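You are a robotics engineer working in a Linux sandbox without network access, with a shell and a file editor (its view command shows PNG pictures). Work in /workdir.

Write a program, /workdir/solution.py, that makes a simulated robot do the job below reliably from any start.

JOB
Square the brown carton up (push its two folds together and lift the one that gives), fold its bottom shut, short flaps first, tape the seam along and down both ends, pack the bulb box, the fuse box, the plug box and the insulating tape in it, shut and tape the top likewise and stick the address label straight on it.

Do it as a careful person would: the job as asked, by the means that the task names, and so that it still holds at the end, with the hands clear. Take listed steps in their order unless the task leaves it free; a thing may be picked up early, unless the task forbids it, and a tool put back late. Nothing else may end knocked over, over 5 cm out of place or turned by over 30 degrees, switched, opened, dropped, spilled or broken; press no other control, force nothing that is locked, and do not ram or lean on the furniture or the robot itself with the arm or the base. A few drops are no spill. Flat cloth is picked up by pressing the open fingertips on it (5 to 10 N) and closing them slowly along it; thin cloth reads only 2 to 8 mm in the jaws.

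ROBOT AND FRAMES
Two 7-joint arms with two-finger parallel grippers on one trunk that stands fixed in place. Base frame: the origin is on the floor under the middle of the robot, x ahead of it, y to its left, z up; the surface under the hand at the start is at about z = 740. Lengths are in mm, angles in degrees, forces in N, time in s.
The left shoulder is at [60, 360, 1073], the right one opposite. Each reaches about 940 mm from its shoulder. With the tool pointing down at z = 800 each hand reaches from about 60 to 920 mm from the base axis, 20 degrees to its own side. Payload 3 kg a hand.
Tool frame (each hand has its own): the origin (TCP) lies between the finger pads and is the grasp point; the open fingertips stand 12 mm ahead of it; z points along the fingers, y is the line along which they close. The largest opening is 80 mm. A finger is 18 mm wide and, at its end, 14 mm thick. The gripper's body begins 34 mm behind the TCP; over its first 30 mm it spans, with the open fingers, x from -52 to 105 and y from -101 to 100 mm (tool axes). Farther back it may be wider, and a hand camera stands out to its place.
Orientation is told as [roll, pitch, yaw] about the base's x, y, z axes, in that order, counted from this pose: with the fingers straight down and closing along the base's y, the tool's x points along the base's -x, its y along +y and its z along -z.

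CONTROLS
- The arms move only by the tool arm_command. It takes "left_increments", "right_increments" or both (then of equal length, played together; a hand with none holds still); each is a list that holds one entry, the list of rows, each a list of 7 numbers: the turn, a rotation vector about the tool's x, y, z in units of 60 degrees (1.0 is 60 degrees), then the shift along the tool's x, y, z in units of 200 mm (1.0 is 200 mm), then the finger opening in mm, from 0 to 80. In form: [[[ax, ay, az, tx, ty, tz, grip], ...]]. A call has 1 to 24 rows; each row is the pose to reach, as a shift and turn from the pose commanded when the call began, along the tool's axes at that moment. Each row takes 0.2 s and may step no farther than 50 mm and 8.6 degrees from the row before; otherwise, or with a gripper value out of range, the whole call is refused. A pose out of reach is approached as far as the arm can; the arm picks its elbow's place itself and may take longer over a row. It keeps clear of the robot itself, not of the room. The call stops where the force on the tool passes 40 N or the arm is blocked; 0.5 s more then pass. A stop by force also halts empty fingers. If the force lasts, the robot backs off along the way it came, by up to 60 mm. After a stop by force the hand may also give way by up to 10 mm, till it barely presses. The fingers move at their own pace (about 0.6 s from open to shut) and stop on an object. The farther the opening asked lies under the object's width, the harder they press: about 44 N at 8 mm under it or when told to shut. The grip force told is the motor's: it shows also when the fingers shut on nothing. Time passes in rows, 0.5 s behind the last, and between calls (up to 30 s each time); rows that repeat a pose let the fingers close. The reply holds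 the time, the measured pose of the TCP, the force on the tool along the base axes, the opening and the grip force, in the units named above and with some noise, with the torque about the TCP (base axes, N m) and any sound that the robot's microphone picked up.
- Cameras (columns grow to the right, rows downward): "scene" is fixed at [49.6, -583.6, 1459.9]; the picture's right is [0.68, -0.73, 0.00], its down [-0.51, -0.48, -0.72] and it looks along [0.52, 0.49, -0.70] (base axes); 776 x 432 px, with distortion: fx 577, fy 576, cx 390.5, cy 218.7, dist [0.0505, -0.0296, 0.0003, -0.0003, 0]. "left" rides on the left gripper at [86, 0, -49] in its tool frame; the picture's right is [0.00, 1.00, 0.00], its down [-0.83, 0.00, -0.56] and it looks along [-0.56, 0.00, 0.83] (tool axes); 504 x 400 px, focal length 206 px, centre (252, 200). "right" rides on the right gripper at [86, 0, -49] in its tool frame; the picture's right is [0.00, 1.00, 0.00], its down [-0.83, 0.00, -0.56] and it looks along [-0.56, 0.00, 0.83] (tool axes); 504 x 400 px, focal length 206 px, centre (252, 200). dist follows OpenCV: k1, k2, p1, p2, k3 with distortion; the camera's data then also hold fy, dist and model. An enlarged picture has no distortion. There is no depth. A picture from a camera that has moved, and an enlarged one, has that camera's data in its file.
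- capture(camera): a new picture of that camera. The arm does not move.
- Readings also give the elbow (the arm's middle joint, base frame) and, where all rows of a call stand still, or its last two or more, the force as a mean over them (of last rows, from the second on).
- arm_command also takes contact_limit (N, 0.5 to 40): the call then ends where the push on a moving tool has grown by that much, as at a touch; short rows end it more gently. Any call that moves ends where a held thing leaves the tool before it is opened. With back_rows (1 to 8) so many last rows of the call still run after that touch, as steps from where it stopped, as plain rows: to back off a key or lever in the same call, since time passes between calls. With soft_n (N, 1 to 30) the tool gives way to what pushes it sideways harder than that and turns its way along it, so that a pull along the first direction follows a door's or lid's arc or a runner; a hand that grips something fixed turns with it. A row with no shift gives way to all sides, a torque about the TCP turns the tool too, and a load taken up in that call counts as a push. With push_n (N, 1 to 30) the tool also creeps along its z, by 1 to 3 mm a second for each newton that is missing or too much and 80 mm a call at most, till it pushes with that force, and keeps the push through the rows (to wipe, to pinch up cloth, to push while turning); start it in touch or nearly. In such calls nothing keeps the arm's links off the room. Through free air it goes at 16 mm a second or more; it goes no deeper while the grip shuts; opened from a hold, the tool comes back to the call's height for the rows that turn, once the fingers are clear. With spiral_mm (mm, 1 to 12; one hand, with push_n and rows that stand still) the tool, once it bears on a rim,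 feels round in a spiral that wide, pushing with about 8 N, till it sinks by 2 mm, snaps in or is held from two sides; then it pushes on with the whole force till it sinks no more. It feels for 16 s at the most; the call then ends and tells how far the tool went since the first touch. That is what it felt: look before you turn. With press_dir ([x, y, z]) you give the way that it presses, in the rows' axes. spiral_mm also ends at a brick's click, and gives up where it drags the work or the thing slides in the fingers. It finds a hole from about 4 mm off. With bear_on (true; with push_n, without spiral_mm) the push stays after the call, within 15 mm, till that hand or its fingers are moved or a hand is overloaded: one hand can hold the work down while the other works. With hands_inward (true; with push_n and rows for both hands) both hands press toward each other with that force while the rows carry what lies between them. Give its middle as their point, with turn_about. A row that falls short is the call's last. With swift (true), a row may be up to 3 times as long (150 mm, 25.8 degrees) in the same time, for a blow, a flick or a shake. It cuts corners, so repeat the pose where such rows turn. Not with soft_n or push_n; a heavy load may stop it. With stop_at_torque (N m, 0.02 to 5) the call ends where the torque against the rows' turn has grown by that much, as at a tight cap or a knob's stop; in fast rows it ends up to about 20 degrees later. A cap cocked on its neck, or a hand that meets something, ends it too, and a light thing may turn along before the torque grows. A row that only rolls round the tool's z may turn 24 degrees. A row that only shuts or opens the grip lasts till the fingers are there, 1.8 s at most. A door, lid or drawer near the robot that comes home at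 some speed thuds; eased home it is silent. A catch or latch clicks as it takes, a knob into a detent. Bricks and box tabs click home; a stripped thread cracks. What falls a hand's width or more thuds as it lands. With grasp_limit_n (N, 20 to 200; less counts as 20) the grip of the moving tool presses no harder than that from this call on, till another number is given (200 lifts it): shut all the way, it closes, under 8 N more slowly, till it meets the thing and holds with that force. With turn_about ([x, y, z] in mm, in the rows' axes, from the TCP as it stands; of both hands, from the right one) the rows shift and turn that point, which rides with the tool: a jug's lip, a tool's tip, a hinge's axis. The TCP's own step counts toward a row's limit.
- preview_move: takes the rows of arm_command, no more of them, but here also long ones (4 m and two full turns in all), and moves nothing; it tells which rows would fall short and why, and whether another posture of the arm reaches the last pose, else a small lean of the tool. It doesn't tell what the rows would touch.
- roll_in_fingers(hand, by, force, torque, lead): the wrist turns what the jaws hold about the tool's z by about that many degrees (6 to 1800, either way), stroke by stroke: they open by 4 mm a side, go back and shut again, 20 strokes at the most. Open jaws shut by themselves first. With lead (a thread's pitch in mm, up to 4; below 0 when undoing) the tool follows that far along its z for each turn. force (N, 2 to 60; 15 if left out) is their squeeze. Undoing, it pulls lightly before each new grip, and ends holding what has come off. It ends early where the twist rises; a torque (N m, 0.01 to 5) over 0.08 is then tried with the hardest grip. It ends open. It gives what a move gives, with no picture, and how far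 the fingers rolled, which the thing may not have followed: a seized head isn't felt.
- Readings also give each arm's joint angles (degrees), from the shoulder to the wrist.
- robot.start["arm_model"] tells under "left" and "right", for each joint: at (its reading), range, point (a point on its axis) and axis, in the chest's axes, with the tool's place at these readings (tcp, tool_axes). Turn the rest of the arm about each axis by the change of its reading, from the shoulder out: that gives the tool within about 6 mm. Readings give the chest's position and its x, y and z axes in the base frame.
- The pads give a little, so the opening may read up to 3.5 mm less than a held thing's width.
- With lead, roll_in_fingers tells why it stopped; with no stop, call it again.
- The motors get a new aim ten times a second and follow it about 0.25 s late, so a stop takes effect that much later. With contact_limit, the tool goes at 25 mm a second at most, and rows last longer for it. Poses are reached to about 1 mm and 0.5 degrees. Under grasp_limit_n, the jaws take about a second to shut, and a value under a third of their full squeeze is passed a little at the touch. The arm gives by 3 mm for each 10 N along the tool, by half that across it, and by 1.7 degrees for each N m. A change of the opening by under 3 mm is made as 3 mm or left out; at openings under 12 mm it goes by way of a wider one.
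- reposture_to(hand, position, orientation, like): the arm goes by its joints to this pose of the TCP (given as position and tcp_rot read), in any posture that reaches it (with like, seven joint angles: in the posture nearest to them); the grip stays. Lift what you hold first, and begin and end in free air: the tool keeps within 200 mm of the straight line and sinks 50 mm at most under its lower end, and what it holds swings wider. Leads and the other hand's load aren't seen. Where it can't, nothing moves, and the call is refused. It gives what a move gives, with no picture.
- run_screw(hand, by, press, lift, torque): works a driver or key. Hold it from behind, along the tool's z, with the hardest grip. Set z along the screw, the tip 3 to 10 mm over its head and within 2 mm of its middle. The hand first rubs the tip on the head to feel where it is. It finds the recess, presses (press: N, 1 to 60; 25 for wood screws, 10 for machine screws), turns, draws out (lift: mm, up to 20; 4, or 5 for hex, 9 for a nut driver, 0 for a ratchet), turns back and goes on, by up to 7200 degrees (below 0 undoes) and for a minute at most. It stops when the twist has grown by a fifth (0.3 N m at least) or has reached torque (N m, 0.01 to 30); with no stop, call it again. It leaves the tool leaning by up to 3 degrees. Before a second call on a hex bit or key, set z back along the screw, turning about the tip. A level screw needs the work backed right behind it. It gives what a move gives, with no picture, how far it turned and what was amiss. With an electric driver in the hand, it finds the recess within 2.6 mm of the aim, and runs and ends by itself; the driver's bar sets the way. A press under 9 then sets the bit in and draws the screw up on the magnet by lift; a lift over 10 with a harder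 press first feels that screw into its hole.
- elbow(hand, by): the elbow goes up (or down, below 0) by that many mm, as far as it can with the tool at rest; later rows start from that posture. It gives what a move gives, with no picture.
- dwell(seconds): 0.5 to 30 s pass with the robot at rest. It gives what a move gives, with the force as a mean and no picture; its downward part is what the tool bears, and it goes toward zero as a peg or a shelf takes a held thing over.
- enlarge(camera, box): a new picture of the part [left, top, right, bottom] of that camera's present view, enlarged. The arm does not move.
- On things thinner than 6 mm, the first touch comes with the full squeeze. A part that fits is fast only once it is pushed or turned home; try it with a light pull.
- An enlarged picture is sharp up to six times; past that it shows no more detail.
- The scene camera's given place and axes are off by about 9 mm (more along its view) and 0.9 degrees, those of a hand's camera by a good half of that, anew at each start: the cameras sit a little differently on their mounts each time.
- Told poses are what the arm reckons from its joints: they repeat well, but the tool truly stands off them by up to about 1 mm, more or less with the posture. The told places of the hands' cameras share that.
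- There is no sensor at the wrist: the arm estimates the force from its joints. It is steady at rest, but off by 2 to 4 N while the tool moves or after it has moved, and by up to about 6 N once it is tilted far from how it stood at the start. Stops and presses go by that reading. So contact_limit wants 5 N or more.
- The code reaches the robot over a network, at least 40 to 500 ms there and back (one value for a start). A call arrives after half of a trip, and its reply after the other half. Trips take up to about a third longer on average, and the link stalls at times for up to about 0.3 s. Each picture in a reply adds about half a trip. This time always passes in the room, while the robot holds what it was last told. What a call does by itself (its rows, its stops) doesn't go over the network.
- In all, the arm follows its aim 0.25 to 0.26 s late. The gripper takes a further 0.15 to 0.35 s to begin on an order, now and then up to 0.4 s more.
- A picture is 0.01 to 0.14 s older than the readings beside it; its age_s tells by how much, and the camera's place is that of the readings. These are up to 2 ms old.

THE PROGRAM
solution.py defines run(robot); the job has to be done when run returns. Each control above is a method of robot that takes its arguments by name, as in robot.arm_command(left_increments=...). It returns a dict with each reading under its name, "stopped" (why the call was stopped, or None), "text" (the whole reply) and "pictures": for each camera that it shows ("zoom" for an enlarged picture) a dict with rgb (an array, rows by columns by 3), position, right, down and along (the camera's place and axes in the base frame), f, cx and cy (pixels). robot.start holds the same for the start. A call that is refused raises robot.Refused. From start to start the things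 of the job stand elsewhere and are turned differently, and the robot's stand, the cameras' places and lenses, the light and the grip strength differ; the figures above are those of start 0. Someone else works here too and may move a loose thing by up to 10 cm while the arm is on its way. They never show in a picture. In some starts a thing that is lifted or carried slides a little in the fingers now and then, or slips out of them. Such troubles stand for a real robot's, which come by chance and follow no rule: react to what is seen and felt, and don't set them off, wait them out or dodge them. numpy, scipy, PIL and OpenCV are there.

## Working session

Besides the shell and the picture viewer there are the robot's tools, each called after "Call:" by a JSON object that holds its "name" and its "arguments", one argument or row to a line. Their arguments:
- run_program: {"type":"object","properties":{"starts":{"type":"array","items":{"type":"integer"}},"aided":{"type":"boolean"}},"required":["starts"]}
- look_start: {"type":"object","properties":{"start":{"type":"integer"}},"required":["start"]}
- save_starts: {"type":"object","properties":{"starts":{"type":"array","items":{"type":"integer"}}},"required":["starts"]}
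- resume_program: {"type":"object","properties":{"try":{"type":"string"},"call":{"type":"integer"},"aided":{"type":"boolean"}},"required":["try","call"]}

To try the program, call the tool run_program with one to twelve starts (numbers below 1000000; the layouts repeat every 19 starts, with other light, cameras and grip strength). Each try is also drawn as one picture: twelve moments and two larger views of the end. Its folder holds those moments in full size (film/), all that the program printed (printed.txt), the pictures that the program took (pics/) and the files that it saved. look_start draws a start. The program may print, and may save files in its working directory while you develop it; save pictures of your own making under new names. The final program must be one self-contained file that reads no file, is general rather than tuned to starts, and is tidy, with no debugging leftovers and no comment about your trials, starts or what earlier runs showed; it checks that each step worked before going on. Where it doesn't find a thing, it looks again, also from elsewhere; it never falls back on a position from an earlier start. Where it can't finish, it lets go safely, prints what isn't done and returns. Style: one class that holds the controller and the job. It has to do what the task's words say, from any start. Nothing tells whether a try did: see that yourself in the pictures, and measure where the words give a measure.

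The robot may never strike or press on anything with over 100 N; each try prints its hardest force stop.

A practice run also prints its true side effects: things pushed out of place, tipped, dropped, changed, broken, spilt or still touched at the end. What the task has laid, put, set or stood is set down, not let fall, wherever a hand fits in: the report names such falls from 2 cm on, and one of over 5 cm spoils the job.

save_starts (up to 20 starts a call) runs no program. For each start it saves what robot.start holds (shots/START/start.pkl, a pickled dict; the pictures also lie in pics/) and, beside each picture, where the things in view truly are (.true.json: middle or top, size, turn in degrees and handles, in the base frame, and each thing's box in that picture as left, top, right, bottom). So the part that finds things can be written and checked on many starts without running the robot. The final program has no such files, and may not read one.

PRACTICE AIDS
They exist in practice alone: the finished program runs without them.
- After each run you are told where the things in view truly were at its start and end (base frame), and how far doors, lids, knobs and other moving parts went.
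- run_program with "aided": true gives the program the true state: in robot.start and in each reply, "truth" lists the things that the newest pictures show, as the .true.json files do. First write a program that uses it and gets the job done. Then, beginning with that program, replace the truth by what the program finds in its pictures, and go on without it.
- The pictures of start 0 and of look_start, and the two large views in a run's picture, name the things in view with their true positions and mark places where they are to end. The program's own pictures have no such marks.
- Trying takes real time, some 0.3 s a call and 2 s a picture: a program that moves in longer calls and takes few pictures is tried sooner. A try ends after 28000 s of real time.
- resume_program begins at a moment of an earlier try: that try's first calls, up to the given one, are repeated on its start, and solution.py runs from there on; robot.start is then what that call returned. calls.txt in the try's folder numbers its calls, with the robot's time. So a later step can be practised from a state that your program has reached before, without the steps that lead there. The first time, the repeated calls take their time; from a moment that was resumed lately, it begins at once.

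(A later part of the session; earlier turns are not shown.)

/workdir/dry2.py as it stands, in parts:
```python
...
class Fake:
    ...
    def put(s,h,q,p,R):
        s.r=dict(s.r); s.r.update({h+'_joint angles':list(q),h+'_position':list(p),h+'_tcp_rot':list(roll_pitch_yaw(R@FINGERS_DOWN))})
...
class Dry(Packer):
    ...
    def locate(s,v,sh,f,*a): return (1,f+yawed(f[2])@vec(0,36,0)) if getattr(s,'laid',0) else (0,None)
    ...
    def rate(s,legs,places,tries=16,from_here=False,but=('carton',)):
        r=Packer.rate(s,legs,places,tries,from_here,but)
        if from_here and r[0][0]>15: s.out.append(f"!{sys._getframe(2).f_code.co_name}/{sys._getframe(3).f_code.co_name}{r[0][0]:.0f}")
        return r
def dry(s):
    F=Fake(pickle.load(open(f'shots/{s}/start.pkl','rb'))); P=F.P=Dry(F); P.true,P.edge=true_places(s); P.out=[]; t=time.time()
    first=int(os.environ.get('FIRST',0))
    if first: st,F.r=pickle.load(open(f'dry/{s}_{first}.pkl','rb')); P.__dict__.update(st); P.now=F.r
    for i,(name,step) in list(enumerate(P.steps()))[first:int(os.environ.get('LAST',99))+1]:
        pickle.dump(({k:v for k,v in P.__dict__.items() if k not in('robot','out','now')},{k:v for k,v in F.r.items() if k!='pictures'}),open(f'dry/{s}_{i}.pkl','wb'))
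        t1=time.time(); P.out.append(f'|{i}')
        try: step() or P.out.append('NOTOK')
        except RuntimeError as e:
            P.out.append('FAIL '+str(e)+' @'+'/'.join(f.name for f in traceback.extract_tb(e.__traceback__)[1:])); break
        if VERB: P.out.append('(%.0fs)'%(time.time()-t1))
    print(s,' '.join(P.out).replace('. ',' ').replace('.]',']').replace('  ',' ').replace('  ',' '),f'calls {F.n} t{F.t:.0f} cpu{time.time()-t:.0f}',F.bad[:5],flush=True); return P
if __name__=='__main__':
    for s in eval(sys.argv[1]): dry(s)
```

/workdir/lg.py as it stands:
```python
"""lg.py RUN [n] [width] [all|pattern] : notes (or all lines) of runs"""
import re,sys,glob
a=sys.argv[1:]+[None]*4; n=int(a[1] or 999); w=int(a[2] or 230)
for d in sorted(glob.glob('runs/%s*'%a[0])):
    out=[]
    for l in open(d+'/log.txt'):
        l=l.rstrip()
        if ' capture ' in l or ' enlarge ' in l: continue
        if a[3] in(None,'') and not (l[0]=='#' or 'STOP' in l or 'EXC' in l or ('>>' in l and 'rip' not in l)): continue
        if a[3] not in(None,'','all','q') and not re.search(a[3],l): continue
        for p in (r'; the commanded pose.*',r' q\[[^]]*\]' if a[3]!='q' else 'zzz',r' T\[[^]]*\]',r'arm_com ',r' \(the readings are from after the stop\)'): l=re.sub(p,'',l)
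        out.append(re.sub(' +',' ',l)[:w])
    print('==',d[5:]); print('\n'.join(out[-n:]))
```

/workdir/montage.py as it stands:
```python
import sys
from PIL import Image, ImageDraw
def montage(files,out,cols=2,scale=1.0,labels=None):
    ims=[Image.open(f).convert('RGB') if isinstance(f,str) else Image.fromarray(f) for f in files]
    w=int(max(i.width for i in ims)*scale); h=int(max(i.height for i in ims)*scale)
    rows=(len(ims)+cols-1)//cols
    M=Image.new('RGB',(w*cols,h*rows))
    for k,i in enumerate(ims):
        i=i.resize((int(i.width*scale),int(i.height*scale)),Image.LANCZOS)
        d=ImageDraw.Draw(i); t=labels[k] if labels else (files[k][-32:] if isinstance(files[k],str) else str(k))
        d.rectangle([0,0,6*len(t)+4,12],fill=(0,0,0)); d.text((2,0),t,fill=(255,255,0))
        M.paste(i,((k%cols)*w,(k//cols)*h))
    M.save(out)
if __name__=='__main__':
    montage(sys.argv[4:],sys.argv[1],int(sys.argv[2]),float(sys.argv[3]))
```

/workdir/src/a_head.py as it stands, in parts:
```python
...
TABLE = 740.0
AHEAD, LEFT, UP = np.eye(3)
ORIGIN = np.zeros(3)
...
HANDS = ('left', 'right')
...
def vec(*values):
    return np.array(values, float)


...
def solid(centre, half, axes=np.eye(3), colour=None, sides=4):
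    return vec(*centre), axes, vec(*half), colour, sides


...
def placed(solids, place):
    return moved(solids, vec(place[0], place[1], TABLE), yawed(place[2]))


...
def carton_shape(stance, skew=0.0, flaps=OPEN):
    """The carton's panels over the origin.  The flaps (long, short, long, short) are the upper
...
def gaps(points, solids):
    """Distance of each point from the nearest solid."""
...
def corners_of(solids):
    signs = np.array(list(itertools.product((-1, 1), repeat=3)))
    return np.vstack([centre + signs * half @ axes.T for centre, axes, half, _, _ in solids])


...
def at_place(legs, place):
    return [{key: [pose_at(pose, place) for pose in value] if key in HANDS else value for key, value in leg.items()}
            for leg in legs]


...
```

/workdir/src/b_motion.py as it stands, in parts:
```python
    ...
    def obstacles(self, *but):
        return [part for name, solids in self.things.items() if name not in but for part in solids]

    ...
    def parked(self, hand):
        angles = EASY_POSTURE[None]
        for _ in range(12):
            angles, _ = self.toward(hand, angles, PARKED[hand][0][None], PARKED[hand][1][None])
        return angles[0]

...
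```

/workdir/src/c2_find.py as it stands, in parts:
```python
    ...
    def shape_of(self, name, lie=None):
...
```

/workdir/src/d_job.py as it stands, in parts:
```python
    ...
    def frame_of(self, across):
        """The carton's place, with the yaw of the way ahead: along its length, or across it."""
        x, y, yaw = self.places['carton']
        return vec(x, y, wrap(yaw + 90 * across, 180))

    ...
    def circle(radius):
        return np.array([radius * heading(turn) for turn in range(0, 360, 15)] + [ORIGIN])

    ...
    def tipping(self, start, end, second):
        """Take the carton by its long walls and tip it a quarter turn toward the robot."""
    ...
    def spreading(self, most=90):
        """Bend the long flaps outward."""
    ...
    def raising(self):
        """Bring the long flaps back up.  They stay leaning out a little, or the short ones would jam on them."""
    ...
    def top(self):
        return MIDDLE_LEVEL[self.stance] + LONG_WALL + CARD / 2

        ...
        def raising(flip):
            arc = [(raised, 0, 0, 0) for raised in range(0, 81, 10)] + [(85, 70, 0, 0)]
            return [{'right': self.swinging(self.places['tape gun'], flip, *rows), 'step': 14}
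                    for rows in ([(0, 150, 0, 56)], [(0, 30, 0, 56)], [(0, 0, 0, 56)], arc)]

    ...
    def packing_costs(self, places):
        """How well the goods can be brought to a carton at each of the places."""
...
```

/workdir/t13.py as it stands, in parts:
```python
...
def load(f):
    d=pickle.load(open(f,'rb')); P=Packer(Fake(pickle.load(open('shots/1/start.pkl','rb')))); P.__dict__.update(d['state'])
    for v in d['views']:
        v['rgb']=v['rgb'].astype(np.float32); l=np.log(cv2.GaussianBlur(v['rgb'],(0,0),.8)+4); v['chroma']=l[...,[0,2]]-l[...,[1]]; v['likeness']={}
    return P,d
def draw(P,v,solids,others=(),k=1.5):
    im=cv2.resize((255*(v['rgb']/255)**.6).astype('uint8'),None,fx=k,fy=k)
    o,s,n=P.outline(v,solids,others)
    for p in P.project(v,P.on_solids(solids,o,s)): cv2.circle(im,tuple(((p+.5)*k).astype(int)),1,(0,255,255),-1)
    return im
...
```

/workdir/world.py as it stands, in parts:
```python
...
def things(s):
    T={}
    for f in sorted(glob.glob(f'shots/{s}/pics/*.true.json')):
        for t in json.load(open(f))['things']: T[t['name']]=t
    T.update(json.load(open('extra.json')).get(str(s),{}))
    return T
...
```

```bash
cd /workdir && grep -a -E '^# near' runs/076_start1[024]/log.txt | grep -v 'tape gun' | cut -c15-120; python3 lg.py 076_start5 999 200 all | sed -n '/PHASE 9/,/again bulb box \[/p' | head -24; python3 lg.py 076_start11 999 200 all | sed -n '/PHASE 1 /,/PHASE 3/p' | grep -v repostu | cut -c1-170
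```

```text
10/log.txt:# near bulb box 0.1 [487.8 35.4 11.6] err [0.8 1.4 -0.4] q0.65
10/log.txt:# near fuse box 2.0 [441.8 126.2 -74.7] err [-1.2 2.2 0.3] q0.36
10/log.txt:# near plug box 1.8 [571.7 119.5 -127.7] err [-1.3 1.5 0.3] q0.40
10/log.txt:# near insulating tape 2.4 [585.4 5.8 5.2] err [-1.6 0.8 0 ] q0.39
10/log.txt:# near insulating tape 2.2 [585.6 5.9 5.2] err [-1.4 0.9 0 ] q0.41
10/log.txt:# near insulating tape 2.3 [585.6 5.9 5.2] err [-1.4 0.9 0 ] q0.40
10/log.txt:# near insulating tape 2.4 [585.6 5.5 5.2] err [-1.4 0.5 0 ] q0.39
10/log.txt:# near insulating tape 2.2 [585.6 5.6 5.2] err [-1.4 0.6 0 ] q0.41
10/log.txt:# near insulating tape 2.6 [585.5 5.8 5.2] err [-1.5 0.8 0 ] q0.41
10/log.txt:# near insulating tape 2.2 [585.7 5.9 5.2] err [-1.3 0.9 0 ] q0.40
10/log.txt:# near insulating tape 2.1 [585.8 5.7 5.2] err [-1.2 0.7 0 ] q0.42
10/log.txt:# near insulating tape 2.1 [585.7 5.7 5.2] err [-1.3 0.7 0 ] q0.41
10/log.txt:# near insulating tape 2.2 [585.6 5.8 5.2] err [-1.4 0.8 0 ] q0.42
10/log.txt:# near insulating tape 2.3 [585.6 5.9 5.2] err [-1.4 0.9 0 ] q0.45
10/log.txt:# near insulating tape 2.3 [585.6 5.9 5.2] err [-1.4 0.9 0 ] q0.42
10/log.txt:# near insulating tape 2.3 [585.7 5.8 5.2] err [-1.3 0.8 0 ] q0.37
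10/log.txt:# near insulating tape 1.2 [586.5 5.9 5.2] err [-0.5 0.9 0 ] q0.40
12/log.txt:# near bulb box 9.5 [293.9 19.4 65.7] err [-3.1 -10.6 -0.3] q0.33
12/log.txt:# near bulb box 9.4 [294.2 19.6 65.8] err [-2.8 -10.4 -0.2] q0.34
12/log.txt:# near bulb box 9.6 [294.1 19.6 65.8] err [-2.9 -10.4 -0.2] q0.33
12/log.txt:# near bulb box 1.0 [298.1 28.6 65.8] err [1.1 -1.4 -0.2] q0.55
12/log.txt:# near fuse box 1.7 [393.2 140.4 32.4] err [1.2 -0.6 0.4] q0.41
12/log.txt:# near plug box 1.7 [388.5 51.7 -17.9] err [1.5 -1.3 1.1] q0.46
12/log.txt:# near insulating tape 2.6 [622.5 -58.9 -0.6] err [0.5 1.1 0 ] q0.52
12/log.txt:# near label 0.7 [574.4 72.5 11.6] err [-0.6 -1.5 0.6] q0.74
14/log.txt:# near bulb box 2.1 [345 160.8 -3.9] err [2 0.8 0.1] q0.67
14/log.txt:# near fuse box 10.2 [306.4 284.6 -46.5] err [-5.6 8.6 0.5] q0.17
14/log.txt:# near fuse box 9.4 [306.9 284.2 -46.6] err [-5.1 8.2 0.4] q0.20
14/log.txt:# near fuse box 1.3 [312.9 277.6 -46.6] err [0.9 1.6 0.4] q0.36
14/log.txt:# near plug box 1.3 [444.5 293.9 43 ] err [0.5 -0.1 -0 ] q0.42
14/log.txt:# near plug box 5.1 [451.6 289.7 38.6] err [7.6 -4.3 -4.4] q0.24
14/log.txt:# near insulating tape 3.4 [456.5 161.3 2.8] err [3.5 1.3 -0 ] q0.23
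14/log.txt:# near label 0.9 [558 225.4 0.1] err [0 0.4 0.1] q0.66
# PHASE 9 packing the bulb box
292 repostu t598 |l [541 327 1164] [8 3 -29] F[-2 0 -1] w80.0 g0
293 repostu t599 |l [330 560 1130] [0 0 0] F[0 0 1] w80.0 g0
294 repostu t601 |r [427 35 975] [0 30 66] F[2 0 -2] w80.0 g0
295 t602 |r [428 34 886] [0 30 66] F[-1 -1 -4] w60.0 g0
# near bulb box 0.2 [427.9 34.2 -113.5] err [-1.1 -0.8 0.5] q0.42
297 t604 |r [428 34 812] [0 30 66] F[0 -1 -3] w60.0 g0
298 t606 {'contact_limit': 9} |r [428 34 777] [0 30 66] F[0 1 -3] w60.0 g0
299 t610 {'grasp_limit_n': 20} |r [428 35 776] [0 30 66] F[0 0 -3] w0.0 g24
# RETRACE
300 t612 |l [330 560 1130] [0 0 0] F[1 0 -1] w80.0 g0 |r [428 35 776] [0 30 66] F[0 0 -3] w0.0 g24
301 t613 |l [330 560 1130] [0 0 0] F[1 0 -1] w80.0 g0 |r [428 35 776] [0 30 66] F[0 0 -3] w0.0 g24
302 t615 |l [330 560 1130] [0 0 0] F[1 0 -1] w80.0 g0 |r [428 35 776] [0 30 66] F[0 0 -3] w60.2 g0
303 t618 |l [330 560 1130] [0 0 0] F[0 1 -1] w80.0 g0 |r [427 34 946] [0 30 66] F[0 -1 -2] w60.2 g0
304 t620 |l [330 560 1130] [0 0 0] F[0 1 -1] w80.0 g0 |r [427 34 946] [0 30 66] F[-1 -1 -3] w80.0 g0
305 t621 |l [330 560 1130] [0 0 0] F[0 1 -1] w80.0 g0 |r [428 34 975] [0 30 67] F[2 -2 -5] w80.0 g0
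# again bulb box
306 repostu t623 |r [506 -324 1100] [-5 17 31] F[0 -1 -2] w80.0 g0
307 repostu t625 |r [330 -559 1130] [0 0 0] F[0 1 -4] w80.0 g0
308 repostu t627 |l [474 345 1104] [-4 11 10] F[-1 1 1] w80.0 g0
309 repostu t629 |l [445 40 1034] [0 29 20] F[0 2 -1] w80.0 g0
310 t630 |l [445 40 1034] [0 29 20] F[0 2 -1] w80.0 g0
# inside bulb box False [-148.2 134.7 760 ] True
# again bulb box [435.9 -65 -112.8] (85, 40, 40) err [-1.1 -1 1.2]
# PHASE 1 squaring the carton
# station [585 -251.6 10 ]
66 t106 |l [527 -150 777] [0 4 -90] F[0 0 0] w12.2 g0 |r [515 -377 780] [0 4 90] F[0 0 1] w11.7 g0
67 t108 |l [528 -150 763] [0 4 -90] F[-3 4 9] w12.2 g0 |r [516 -378 765] [0 4 90] F[-1 -3 11] w11.5 g0
68 t110 |l [525 -142 763] [0 4 -90] F[2 -3 7] w12.2 g0 |r [536 -370 765] [0 4 90] F[-5 -4 10] w11.2 g0
69 t112 |l [524 -140 777] [0 4 -90] F[0 0 -2] w12.2 g0 |r [536 -369 780] [0 4 90] F[1 1 0] w11.7 g0
70 t114 |l [524 -141 891] [0 4 -90] F[0 0 0] w12.2 g0 |r [536 -368 895] [0 4 90] F[0 1 2] w11.7 g0
73 t120 |l [526 -140 1086] [0 6 -62] F[-1 0 0] w79.8 g0 |r [518 -359 1087] [0 6 58] F[0 0 0] w80.0 g0
# carton lying [584.2 -252.2 -79.7] moved [-0.8 -0.6 0.3] err [0 0 0] skew 88.0 [0 0 0 0] ly0.86 ly0.86 W2/178/2 F0/-/0/0 z742.0 tilt0
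# station [584.2 -252.2 10.3]
79 t130 |l [548 -57 768] [0 0 -80] F[-2 1 1] w39.8 g0 |r [620 -448 770] [0 0 100] F[-1 0 2] w40.0 g0
80 t132 |l [549 -57 752] [0 0 -80] F[-2 0 1] w39.8 g0 |r [620 -448 754] [0 0 100] F[0 -1 2] w40.0 g0
81 t133 |l [553 -62 752] [0 1 -80] F[-6 27 7] w39.8 g0 |r [618 -444 755] [0 1 100] F[4 -26 0] w40.0 g0
82 t136 |l [550 -59 758] [0 0 -80] F[-2 6 -2] w39.8 g0 |r [618 -437 795] [0 0 100] F[2 -6 0] w40.0 g0
83 t142 |l [574 -193 867] [0 -28 -80] F[0 3 -1] w39.9 g0 |r [624 -472 879] [0 0 100] F[0 -3 2] w40.0 g0
84 t144 |l [585 -252 902] [0 -47 -80] F[1 2 0] w39.9 g0 |r [618 -436 897] [0 -7 100] F[-2 -4 0] w40.0 g0
85 dwell t165 {'seconds': 20} |l [585 -252 901] [0 -47 -80] F[1 1 -1] w39.9 g0 |r [618 -436 897] [0 -7 100] F[-2 -4 0] w40.0 g0
86 t169 |l [577 -211 818] [0 -38 -80] F[0 0 -1] w39.8 g0 |r [627 -491 889] [0 0 100] F[-1 2 1] w40.0 g0
87 t171 |l [575 -202 784] [0 -38 -80] F[0 -1 -2] w39.8 g0 |r [624 -469 896] [0 0 100] F[1 -2 0] w40.0 g0
88 t173 |l [572 -184 787] [0 -38 -80] F[2 -1 -2] w39.8 g0 |r [627 -486 899] [0 0 100] F[0 2 0] w40.0 g0
89 t175 |l [567 -156 953] [0 -38 -80] F[-1 0 -1] w39.8 g0 |r [632 -515 1065] [0 0 100] F[0 0 0] w40.0 g0
94 t183 |l [530 -195 1108] [0 -1 -62] F[0 0 -1] w79.8 g0 |r [521 -442 1109] [0 -1 58] F[0 0 0] w80.0 g0
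# carton lying [597.9 -330.7 -79.7] moved [1.3 -9.7 -0 ] err [-1.6 -0.7 0.3] skew 4.8 [-3 0 -0 4] ly0.82 W85/95/85 F-/-0/0/0 z742.0 tilt0
# PHASE 2 standing it up
# station [405 -179.6 10 ]
100 t198 |l [568 -228 900] [-40 -15 10] F[0 -1 -1] w79.8 g0 |r [608 -438 899] [40 -15 10] F[-2 0 1] w80.0 g0
101 t201 |l [574 -244 898] [-39 -15 10] F[-1 7 -1] w80.0 g1 |r [605 -422 900] [39 -15 10] F[1 -8 -2] w80.0 g0
102 t205 |l [470 -77 884] [-39 75 10] F[0 8 0] w80.0 g0 |r [501 -254 884] [39 75 9] F[2 -13 2] w80.0 g0 >>heard: thud
103 t207 |l [470 -77 876] [-39 75 11] F[2 8 6] w80.0 g1 |r [501 -255 877] [38 75 8] F[3 -11 9] w80.0 g0
104 t208 |l [466 -64 874] [-40 75 10] F[2 -2 0] w79.8 g0 |r [502 -267 874] [40 75 10] F[0 0 2] w80.0 g0
105 t212 |l [456 -47 1072] [-40 55 10] F[0 0 -1] w79.8 g0 |r [498 -288 1072] [40 55 10] F[0 1 0] w80.0 g0
110 t219 |l [338 -54 1155] [0 -1 -62] F[0 0 -1] w79.8 g0 |r [330 -301 1156] [0 -1 58] F[0 0 0] w80.0 g0
# carton inverted [404.9 -178.2 -80.5] moved [-0.1 1.3 -0.5] err [-0.6 -0.2 -0.5] skew 1.3 [-0 -1 -0 1] in0.87 W89/91/89 F0/-0/0/0 z866.0 tilt90
# PHASE 3 folding the short bottom flaps
```

```bash
cd /workdir && cat > t20.py <<'E'
from t13 import *
import glob
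ims=[];L=[]
for f in sorted(glob.glob('runs/076_start*/v*_near.pkl')):
    P,d=load(f); n=d['name']
    if (f.split('/')[1],n) in L: continue
    L.append((f.split('/')[1],n)); v=d['views'][0]
    ims.append(draw(P,v,placed(P.shape_of(n),P.places[n]),P.obstacles(n),1))
montage(ims,'v/a.png',3,1,[f'{a[4:]} {b}' for a,b in L])
E
python3 t20.py
```

```text
(no output)
```

View /workdir/v/a.png

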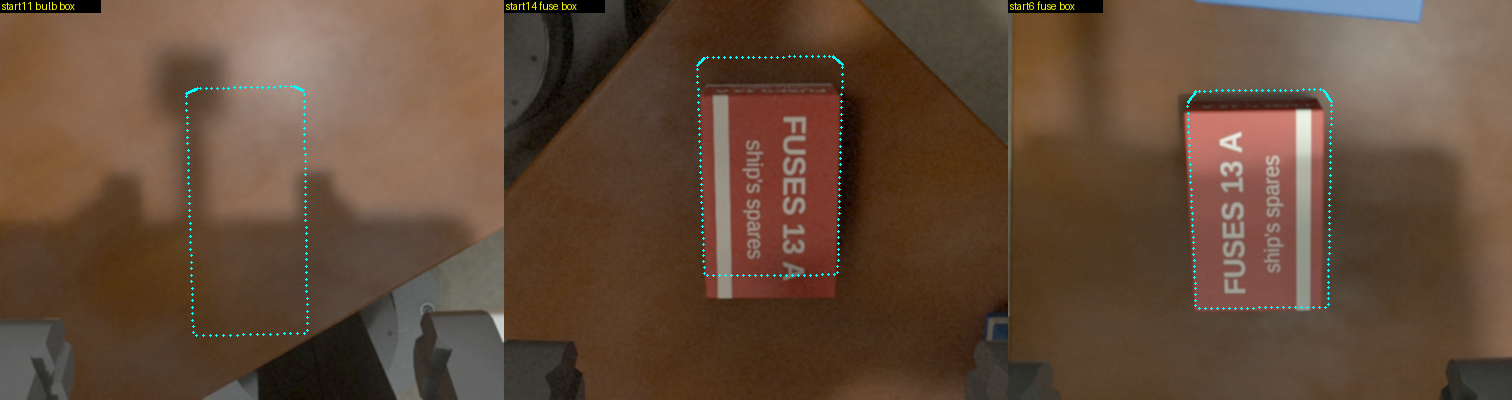

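```bash
cd /workdir && python3 lg.py 076_start10 999 150 all | sed -n '/PHASE 12/,/RETRACE/p' | head -12; python3 lg.py 076_start14 999 150 all | sed -n '/PHASE 11/,/PHASE 13/p' | grep -v -e repostu -e '|l.*|r' | head -40; python3 lg.py 076_start14 999 150 all | sed -n '/PHASE 16/,/felt/p' | tail -24 | sed 's/|l[^|]*|r/|r/'
```

```text
# PHASE 12 packing the insulating tape
351 repostu t715 |r [582 -77 973] [7 21 -31] F[0 -2 0] w75.0 g0
352 repostu t716 |r [579 -24 969] [1 19 21] F[-2 -1 2] w75.0 g0
353 repostu t718 |r [588 7 975] [0 30 66] F[1 -1 0] w75.0 g0
354 t719 |r [588 6 871] [0 30 65] F[-1 -3 0] w75.0 g0
# near insulating tape 2.4 [585.4 5.8 5.2] err [-1.6 0.8 0 ] q0.39
356 t721 |r [586 6 796] [0 30 65] F[0 0 -1] w75.0 g0
357 t722 {'contact_limit': 9} STOP stopped in row 5 (right hand): the force on the tool changed by as much as was asked
# RETRACE
# PHASE 12 packing the insulating tape
433 repostu t845 |l [562 266 1088] [-16 14 41] F[0 -5 0] w80.0 g0
434 repostu t847 |l [470 442 1123] [-10 1 21] F[0 -1 -1] w80.0 g0
# PHASE 11 packing the plug box
408 t988 |l [447 292 886] [0 25 -47] F[-2 1 3] w79.8 g0
# near plug box 1.3 [444.5 293.9 43 ] err [0.5 -0.1 -0 ] q0.42
410 t991 |l [448 290 811] [0 25 -47] F[-3 2 1] w79.8 g0
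411 t993 {'contact_limit': 9} STOP stopped in row 4 (left hand): the force on the tool changed by as much as was asked
# RETRACE
# again plug box
415 t1002 |l [462 288 1034] [0 29 -20] F[-4 0 2] w79.8 g0
# inside plug box False [-106.3 442.9 760 ] True
# again plug box [447.8 290.8 43.1] (60, 40, 52) err [3.8 -3.2 0.1]
421 t1012 |l [448 291 898] [0 30 133] F[1 0 2] w79.8 g0
# near plug box 5.1 [451.6 289.7 38.6] err [7.6 -4.3 -4.4] q0.24
423 t1014 |l [451 290 824] [0 30 129] F[-1 1 4] w79.8 g0
424 t1017 {'contact_limit': 9} |l [452 289 789] [0 30 129] F[0 -2 2] w79.8 g0
425 t1020 {'grasp_limit_n': 20} |l [452 290 788] [0 30 129] F[0 -2 2] w58.2 g20
426 t1023 |l [452 290 975] [0 30 129] F[0 -1 1] w58.2 g20
432 t1034 |l [536 -108 942] [0 30 -92] F[-1 0 1] w58.2 g20
433 t1041 {'contact_limit': 14} |l [537 -107 795] [0 30 -92] F[-2 3 7] w58.5 g21
434 t1044 {'grasp_limit_n': 200} |l [537 -107 794] [0 30 -92] F[-2 1 4] w74.5 g0
435 t1047 |l [536 -108 975] [0 30 -92] F[-2 0 2] w74.5 g0
# inside plug box True [0.5 29.4 776 ] True
# PHASE 12 packing the insulating tape
442 t1064 |r [454 160 868] [0 20 -177] F[2 2 0] w74.4 g0
# near insulating tape 3.4 [456.5 161.3 2.8] err [3.5 1.3 -0 ] q0.23
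444 t1066 |r [457 161 793] [0 20 -177] F[1 1 4] w74.4 g0
445 t1069 {'contact_limit': 9} |r [457 162 759] [0 20 -177] F[1 1 3] w74.4 g0
446 t1072 {'grasp_limit_n': 20} |r [457 162 759] [0 20 -177] F[2 1 3] w53.4 g18
447 t1075 |r [456 161 975] [0 20 -177] F[3 0 2] w53.4 g18
457 t1091 |r [536 -111 964] [0 20 -92] F[-1 1 1] w53.4 g17
458 t1098 {'contact_limit': 14} |r [537 -111 820] [0 20 -92] F[-2 0 13] w52.4 g18
459 t1101 {'grasp_limit_n': 200} |r [537 -111 820] [0 20 -92] F[0 2 3] w68.4 g0
460 t1104 |r [536 -110 976] [0 20 -92] F[1 2 1] w68.4 g0
# inside insulating tape True [0.9 18.4 805 ] True
# PHASE 13 raising the flaps
664 repostu t1565 |l [484 -134 1033] [51 40 -109] F[0 1 4] w80.0 g0
665 repostu t1567 |l [476 -177 966] [35 -4 -78] F[-2 0 2] w80.0 g0
666 repostu t1569 |l [501 -236 959] [0 -28 -24] F[0 1 3] w80.0 g0
667 repostu t1570 |r [681 -133 1126] [20 72 -41] F[-3 2 -2] w22.0 g36
668 t1571 |r [681 -133 1126] [20 72 -41] F[-3 1 -2] w22.0 g36
669 t1572 |l [501 -236 900] [0 -28 -24] F[0 1 2] w80.0 g0
670 t1575 |l [500 -237 860] [0 -28 -24] F[-1 0 10] w79.8 g0
671 t1578 |r [677 -134 971] [19 72 -42] F[-4 2 -2] w22.0 g36
672 t1580 |r [669 -140 972] [19 72 -42] F[-3 5 -3] w22.0 g36
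673 t1582 |r [669 -140 972] [15 72 -46] F[-3 4 -3] w22.0 g36
674 t1583 |r [670 -139 972] [14 72 -47] F[0 6 -2] w22.0 g36 >>heard: rip
675 t1585 |r [670 -139 988] [14 73 -47] F[-2 5 -4] w22.0 g36 >>heard: rip
676 t1588 |r [670 -140 1008] [14 72 -47] F[2 4 -4] w22.0 g36 >>heard: rip
# tail pry 3.0 rips 3 w 22.0
677 t1589 |r [673 -138 1008] [19 72 -42] F[-3 4 -2] w22.0 g36
678 t1592 |r [630 -162 1042] [33 70 -28] F[-4 4 -3] w22.0 g36
679 t1594 |r [630 -162 1037] [33 70 -28] F[-3 4 -2] w22.0 g37
680 t1596 |r [630 -162 1036] [33 70 -28] F[-4 3 -2] w22.0 g36
681 t1597 |r [630 -162 1034] [33 70 -28] F[-5 3 -2] w22.0 g36
682 t1598 |r [630 -162 1033] [33 70 -28] F[-4 4 -2] w22.0 g36
683 t1600 |r [630 -162 1032] [33 70 -28] F[-4 4 -3] w22.0 g36
684 t1601 |r [630 -162 1031] [33 70 -28] F[-4 4 2] w22.0 g36 >>heard: rip
685 t1603 |r [630 -162 1031] [33 70 -28] F[-5 4 7] w22.0 g36
# felt 6 w 22.0
```

```bash
cd /workdir && cat t17.py | head -30; python3 t17.py 076_start14
```

```text
from t13 import *
import glob,sys
ims=[];names=[]
for f in sorted(glob.glob('runs/%s*/v*_tape.pkl'%sys.argv[1])):
    P,d=load(f); v=d['views'][0]; fr=P.frame_of(False)+(0,0,90-90*d['end']); o,A=vec(fr[0],fr[1],P.top()),yawed(fr[2])
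    ys=np.arange(-70,71.); top=[(x,0) for x in np.arange(-20,113.)]; wall=[(113.5,-z) for z in np.arange(0,100.)]
    pts=np.array([[(x,y,z) for y in ys] for x,z in top+wall])@A.T+o
    px=P.project(v,pts); im=P.sample(v['rgb'],px); ch=P.sample(v['chroma'],px)
    a=(255*(im/255)**.6).astype('uint8'); c=np.clip((ch[...,0]-ch[...,1]-.3)*200,0,255).astype('uint8')
    ims.append(np.vstack([a,np.dstack([c]*3)])); names.append(f[14:-9])
montage(ims,'v/a.png',8,1.1,names)
```

View /workdir/v/a.png

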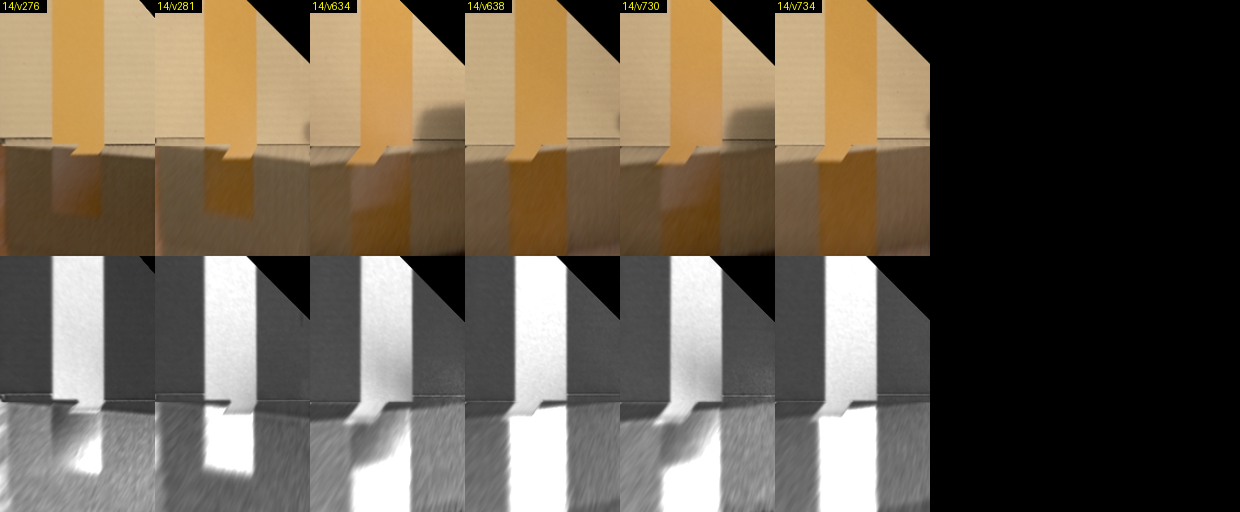

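```bash
cd /workdir && grep -a -h -E "contact_limit': 9\} STOP" runs/076_start1[04]/log.txt | sed 's/STOP[^|]*|/|/; s/>>.*//' | cut -c1-200 | head -5; grep -a -h "contact_limit': 9\}" runs/076_start14/log.txt | sed 's/STOP[^|]*|/|/; s/>>.*//' | cut -c1-200; grep -a -B12 -m1 -h "contact_limit': 9\} STOP" runs/076_start10/log.txt | grep -a -E 'enlarge' | cut -c1-50; ls runs/076_start10/pics | sed -n 1,3p; ls runs/076_start10/film
```

```text
357 arm_com t722 {'contact_limit': 9} |r [586 6 772] [0 30 65] F[0 -2 0] T[0.26 0.15 -0.22] w75.0 g0 q[35 56 5 74 -17 77 -18] 
378 arm_com t755 {'contact_limit': 9} |r [586 6 771] [0 30 65] F[-1 0 0] T[0.12 -0.07 -0.22] w75.0 g0 q[37 56 2 74 -15 77 -19] 
399 arm_com t790 {'contact_limit': 9} |r [587 6 771] [0 30 65] F[0 -2 1] T[0.25 0.1 -0.24] w75.0 g0 q[37 56 2 74 -16 77 -19] 
420 arm_com t824 {'contact_limit': 9} |r [586 5 769] [0 30 65] F[-2 -2 2] T[0.17 -0.19 -0.15] w75.0 g0 q[37 56 2 75 -15 76 -19] 
441 arm_com t858 {'contact_limit': 9} |r [586 6 770] [0 30 65] F[-3 -2 2] T[0.1 -0.23 -0.47] w75.0 g0 q[37 56 2 75 -15 77 -19] 
340 arm_com t837 {'contact_limit': 9}  |r [345 161 776] [0 30 176] F[4 0 2] T[-0.04 0.32 -0.03] w60.1 g0 q[45 38 21 115 -75 41 -51]
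391 arm_com t949 {'contact_limit': 9}  |r [313 277 760] [0 20 -47] F[-2 2 3] T[-0.23 -0.13 -0.16] w62.1 g0 q[57 49 10 97 23 30 90]
411 arm_com t993 {'contact_limit': 9} |l [448 290 796] [0 25 -47] F[-1 2 0] T[-0.27 -0.17 0.02] w79.8 g0 q[7 18 7 141 -22 45 -14] 
424 arm_com t1017 {'contact_limit': 9}  |l [452 289 789] [0 30 129] F[0 -2 2] T[0.04 0.27 0.06] w79.8 g0 q[-1 16 12 149 115 18 26]
445 arm_com t1069 {'contact_limit': 9}  |r [457 162 759] [0 20 -177] F[1 1 3] T[0.0 0.19 0.05] w74.4 g0 q[34 47 21 104 -64 32 -81]
355 enlarge t0 {'camera': 'right'} 
000_left.json
000_left.png
000_right.json
00_0s.png
01_34s.png
02_100s.png
03_163s.png
04_245s.png
05_351s.png
06_560s.png
07_769s.png
08_949s.png
09_1109s.png
10_1382s.png
11_1609s.png
```

```bash
cd /workdir && grep -a -h -m1 -B2 -A3 -E "contact_limit': 9\} STOP" runs/076_start10/log.txt | cut -c1-520; grep -a -h "contact_limit': 9\}" runs/076_start10/log.txt | sed 's/STOP[^|]*|/STOP|/; s/>>.*//' | cut -c1-200 | tail -3; ls runs/076_start10/pics | grep zoom.png | sed -n 36,46p | tr '\n' ' '
```

```text
# near insulating tape 2.4 [585.4 5.8 5.2] err [-1.6 0.8 0 ] q0.39
356 arm_com t721   |r [586 6 796] [0 30 65] F[0 0 -1] T[-0.23 0.26 -0.16] w75.0 g0 q[35 54 5 75 -17 79 -19]
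357 arm_com t722 {'contact_limit': 9} STOP stopped in row 5 (right hand): the force on the tool changed by as much as was asked; the commanded pose now lies on the row's line, as far along as the tool got |r [586 6 772] [0 30 65] F[0 -2 0] T[0.26 0.15 -0.22] w75.0 g0 q[35 56 5 74 -17 77 -18] >>stopped in row 5 (right hand): the force on the tool changed by as much as was asked; the commanded pose now lies on the row's line, as far along as the tool got
# RETRACE
358 arm_com t724   |l [330 560 1130] [0 0 0] F[1 -2 -1] T[0.03 -0.1 -0.05] w80.0 g0 q[-17 -42 -16 147 -11 75 -26] |r [586 6 772] [0 30 65] F[0 -2 0] T[0.22 0.16 -0.22] w75.0 g0 q[35 56 5 74 -17 78 -18]
359 arm_com t726   |l [330 560 1130] [0 0 0] F[1 -2 -1] T[0.15 -0.06 0.02] w80.0 g0 q[-17 -42 -16 147 -11 75 -26] |r [588 6 949] [0 30 65] F[-2 -3 1] T[0.33 -0.05 -0.13] w75.0 g0 q[35 42 6 72 -16 94 -22]
588 arm_com t1100 {'contact_limit': 9} STOP|r [586 6 772] [0 30 65] F[-2 -2 0] T[0.12 -0.02 -0.31] w75.0 g0 q[37 56 2 74 -15 77 -19] 
609 arm_com t1133 {'contact_limit': 9} STOP|r [586 6 772] [0 30 65] F[-1 -1 3] T[0.1 -0.12 -0.23] w75.0 g0 q[37 56 2 74 -15 77 -20] 
632 arm_com t1170 {'contact_limit': 9}  |r [587 6 758] [0 10 -115] F[-2 -1 0] T[-0.15 -0.08 -0.01] w75.0 g0 q[0 50 33 108 -44 26 -185]
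362_zoom.png 377_zoom.png 399_zoom.png 414_zoom.png 421_zoom.png 436_zoom.png 443_zoom.png 457_zoom.png 465_zoom.png 479_zoom.png 487_zoom.png 
```

```bash
cd /workdir && cat > t20.py <<'E'
from t13 import *
import glob
ims=[];L=[]
for f in sorted(glob.glob('runs/07*/v*_label.pkl')):
    P,d=load(f); v=d['views'][0]; fr=P.frame_of(False)
    shape=[solid((0,0,P.top()-TABLE),(57,38,.2),colour='white')]
    q,p=P.locate([v],shape,fr,90,45,10); print(f,q,p)
    if 'start4' in f or 'start12' in f: ims.append(draw(P,v,placed(shape,p if p is not None else fr),(),1)); L.append(f[9:])
ims=ims[:1]+ims[-1:];L=L[:1]+L[-1:]
fs=sorted(glob.glob('runs/076_start2/v*_carton.pkl')); print(fs[-16:])
f=[f for f in fs if int(f.split('/v')[1][:3])>385][0]
P,d=load(f); print(f,d['guess'],d['args'])
for v in d['views']: ims.append(draw(P,v,placed(carton_shape('upright',-2,(-6,0,-6,0)),(583,-188.5,-1)),(),1)); L.append('true')
montage(ims,'v/a.png',4,.8,L)
E
python3 t20.py; grep -a -n '^# carton' runs/076_start2/log.txt | tail -12 | head -6 | cut -c1-170
```

```text
runs/074_start3/v542_label.pkl 0.0 None
runs/074_start3/v585_label.pkl 0.7335326588416188 [ 546.9 -147.7   29.4]
runs/076_start10/v831_label.pkl 0.07196047674695442 [ 554.3 -211.3   29.8]
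runs/076_start10/v834_label.pkl 0.07029928609701776 [ 554.2 -211.4   29.8]
runs/076_start12/v613_label.pkl 0.0 None
runs/076_start12/v652_label.pkl 0.6307464463021749 [ 539.2 -174.2   30.4]
runs/076_start14/v737_label.pkl 0.0 None
runs/076_start14/v780_label.pkl 0.6991334567153912 [ 527.3 -178.7   30. ]
runs/076_start4/v594_label.pkl 0.07481124678047046 [ 538.2 -256.8   29.8]
runs/076_start4/v597_label.pkl 0.07694182424642247 [ 538.3 -256.8   29.8]
['runs/076_start2/v287_carton.pkl', 'runs/076_start2/v298_carton.pkl', 'runs/076_start2/v380_carton.pkl', 'runs/076_start2/v392_carton.pkl', 'runs/076_start2/v394_carton.pkl', 'runs/076_start2/v399_carton.pkl', 'runs/076_start2/v401_carton.pkl', 'runs/076_start2/v411_carton.pkl', 'runs/076_start2/v413_carton.pkl', 'runs/076_start2/v418_carton.pkl', 'runs/076_start2/v420_carton.pkl', 'runs/076_start2/v430_carton.pkl', 'runs/076_start2/v432_carton.pkl', 'runs/076_start2/v437_carton.pkl', 'runs/076_start2/v439_carton.pkl', 'runs/076_start2/v450_carton.pkl']
runs/076_start2/v392_carton.pkl {'stance': 'upright', 'place': array([ 584.1, -187.3,   -0.7]), 'skew': np.float64(-1.6706799986134109), 'flaps': array([-49.6,   3. , -49.5,   0.9])} (30, 10)
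262:# carton inverted [461.5 -210.4 -139.2] moved [-1.2 0.9 0.5] err [0.5 0.1 -0.2] skew 1.6 [90 90 90 90] in0.82 W88/92/88 F90/90/90/90 z866.0 tilt90
296:# carton on end [541.2 -260.3 180.9] moved [1.2 -1.7 0.9] err [2.7 -1.8 -89.1] skew -1.6 [1 3 1 0] on0.71 W88/92/- F1/-/1/0 z853.0 tilt88
318:# carton upright [583 -186.7 -1 ] moved [-12 -0.1 -1 ] err [0.5 0.3 -0 ] skew -2.0 [0 3 1 2] up0.83 W88/92/88 F1/1/1/2 z792.0 tilt90
331:# carton upright [584.1 -187.2 -0.8] moved [1.1 -0.6 0.3] err [1.1 -0.2 0.2] skew -1.7 [-50 3 -49 1] up0.85 up0.56 W88/92/- F-51/1/-51/2 z792.0 tilt90
427:# carton upright [584.1 -187.3 -0.7] moved [-0 -0 0] err [1.1 -0.3 0.3] skew -1.7 [-50 3 -49 1] up0.84 W88/92/- F-51/1/-51/2 z792.0 tilt90
442:# carton upright [584.2 -209.2 -0.7] moved [0.1 -21.9 0.1] err [1.2 -20.7 0.3] skew -2.1 [10 3 -21 1] up0.57 up0.57 up0.69 up0.49 W88/92/- F-7/1/-6/2 z792.0 tilt90
```

View /workdir/v/a.png

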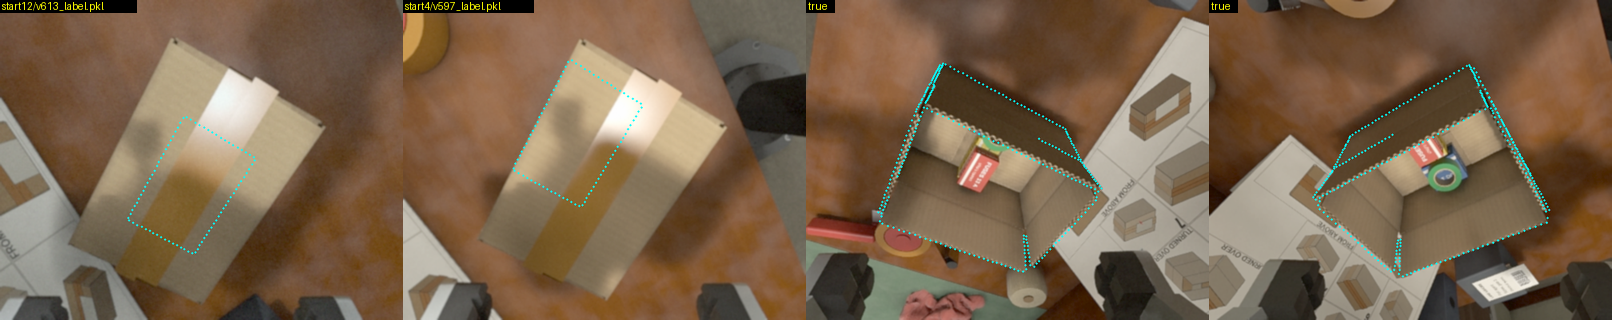

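```bash
cd /workdir && cat > t21.py <<'E'
from dry2 import *
import dry2,inspect
np.set_printoptions(precision=1)
def state(run,ph,start=None):
    n,st=pickle.load(open(f'runs/{run}/state{ph}.pkl','rb')); F=Fake(pickle.load(open(f'shots/{st["layout"]}/start.pkl','rb'))); P=F.P=Dry(F); P.__dict__.update(st); P.out=[]
    for h in HANDS:
        (c,),(q,)=P.rate([{h:[P.aim[h]]}],[ORIGIN],60,but=[k for k in P.things if k!='leaflet']); F.put(h,q[h] if q else P.parked(h),*P.aim[h][:2])
    P.now=F.r; return P
def why(P,legs,but=('carton',)):
    old=dry2.penalty; rec=[]
    def pen(v,g,b):
        r=old(v,g,b); rec.append(f'{g}/{b}:{np.ravel(v)[np.argmin(r)]:.0f}' if np.size(v) else f'{g}/{b}:none'); return r
    dry2.penalty=pen; c=P.rate(legs,[ORIGIN],150,False,but)[0][0]; dry2.penalty=old; return '%.0f '%c+' '.join(rec)
if __name__=='__main__':
    P=state('076_start6',13); print(P.places['leaflet'],P.desk)
    for pl in (P.frame_of(False),vec(595,-209.7,0),vec(532,-258,0)): print(pl,why(P,at_place(P.raising(),pl)))
    P=state('076_start6',7); start=P.frame_of(False); print(start)
    for pl in (vec(595,-209.7,0),vec(535,-258,0),vec(565,-234,0)):
        print(pl,why(P,P.tipping(start,pl,1)),'|',why(P,at_place(P.spreading(),pl)),P.packing_costs(pl[None]),gaps(P.circle(140)+pl*(1,1,0)+752*UP,P.obstacles('carton')).min())
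E
python3 t21.py
```

```text
[ 691.8 -137.7   -4.1] 255.0
[ 596.3 -209.4   -1.9] 112 25/1:-1 25/1:21 20/0:111
[ 595.  -209.7    0. ] 7 25/1:9 25/1:22 20/0:111 18/2:38 20/40:6 45/5:86 55/12:232 18/2:24 20/40:7 45/5:199 55/12:306 90/35:264
[ 532. -258.    0.] 2 25/1:76 25/1:19 20/0:111 18/2:35 20/40:8 45/5:156 55/12:198 18/2:35 20/40:8 45/5:193 55/12:181 90/35:259
[ 494.2 -305.6    1.1]
[ 595.  -209.7    0. ] 5 25/1:45 25/1:33 20/0:37 18/2:17 20/40:16 45/5:77 55/12:144 18/2:18 20/40:14 45/5:192 55/12:172 90/35:156 | 2 25/1:48 25/1:37 20/0:43 18/2:36 20/40:5 45/5:113 55/12:289 18/2:21 20/40:6 45/5:202 55/12:280 90/35:155 [4.8] 4.987606015195025
[ 535. -258.    0.] 11 25/1:45 25/1:45 20/0:37 18/2:8 20/40:16 45/5:77 55/12:87 18/2:12 20/40:15 45/5:163 55/12:56 90/35:151 | 2 25/1:98 25/1:34 20/0:43 18/2:31 20/40:6 45/5:183 55/12:260 18/2:37 20/40:8 45/5:213 55/12:216 90/35:147 [4.9] 12.8523910032054
[ 565. -234.    0.] 7 25/1:45 25/1:33 20/0:37 18/2:13 20/40:16 45/5:77 55/12:115 18/2:15 20/40:15 45/5:159 55/12:76 90/35:157 | 2 25/1:82 25/1:34 20/0:43 18/2:30 20/40:6 45/5:147 55/12:287 18/2:29 20/40:7 45/5:214 55/12:247 90/35:151 [4.7] 0.10237705903829086
```

```bash
cd /workdir && cat > plan.py <<'E'
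"""plan.py: top views of dry states: python3 plan.py 7_4 9_12 ..."""
from dry2 import *
from montage import montage
def top(P,marks=()):
    k=.5; im=np.full((440,560,3),235,np.uint8); px=lambda p:(int(280-(p[1]+100)*k),int(440-(p[0]-150)*k))
    for x in range(200,1000,100): cv2.line(im,px((x,500)),px((x,-700)),(215,215,215)); cv2.putText(im,str(x),(2,px((x,0))[1]),0,.35,(0,0,0))
    for y in range(-600,500,100): cv2.line(im,px((100,y)),px((1100,y)),(215,215,215)); cv2.putText(im,str(y),(px((0,y))[0],435),0,.35,(0,0,0))
    cv2.line(im,px((P.desk,500)),px((P.desk,-700)),(120,60,0),2)
    for n,S in P.things.items():
        if n=='carton': S=placed(P.shape_of('carton'),P.places['carton'])
        for s in S: cv2.polylines(im,[cv2.convexHull(np.array([px(p) for p in corners_of([s])]))],True,(160,100,30) if n=='carton' else (0,0,200),1)
        cv2.putText(im,n[:4],px(P.places[n]),0,.4,(200,0,0))
    for p,c in marks: cv2.circle(im,px(p),2,c,-1)
    return im
def get(a):
    s=a.split('_')[0]; F=Fake(pickle.load(open(f'shots/{s}/start.pkl','rb'))); P=F.P=Dry(F); st,F.r=pickle.load(open(f'dry/{a}.pkl','rb')); P.__dict__.update(st); P.now=F.r; P.out=[]; return P
if __name__=='__main__': montage([top(get(a)) for a in sys.argv[1:]],'v/a.png',3,1,sys.argv[1:])
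E
python3 plan.py 7_4 9_12 13_12 14_4 11_2 5_9
```

```text
(no output)
```

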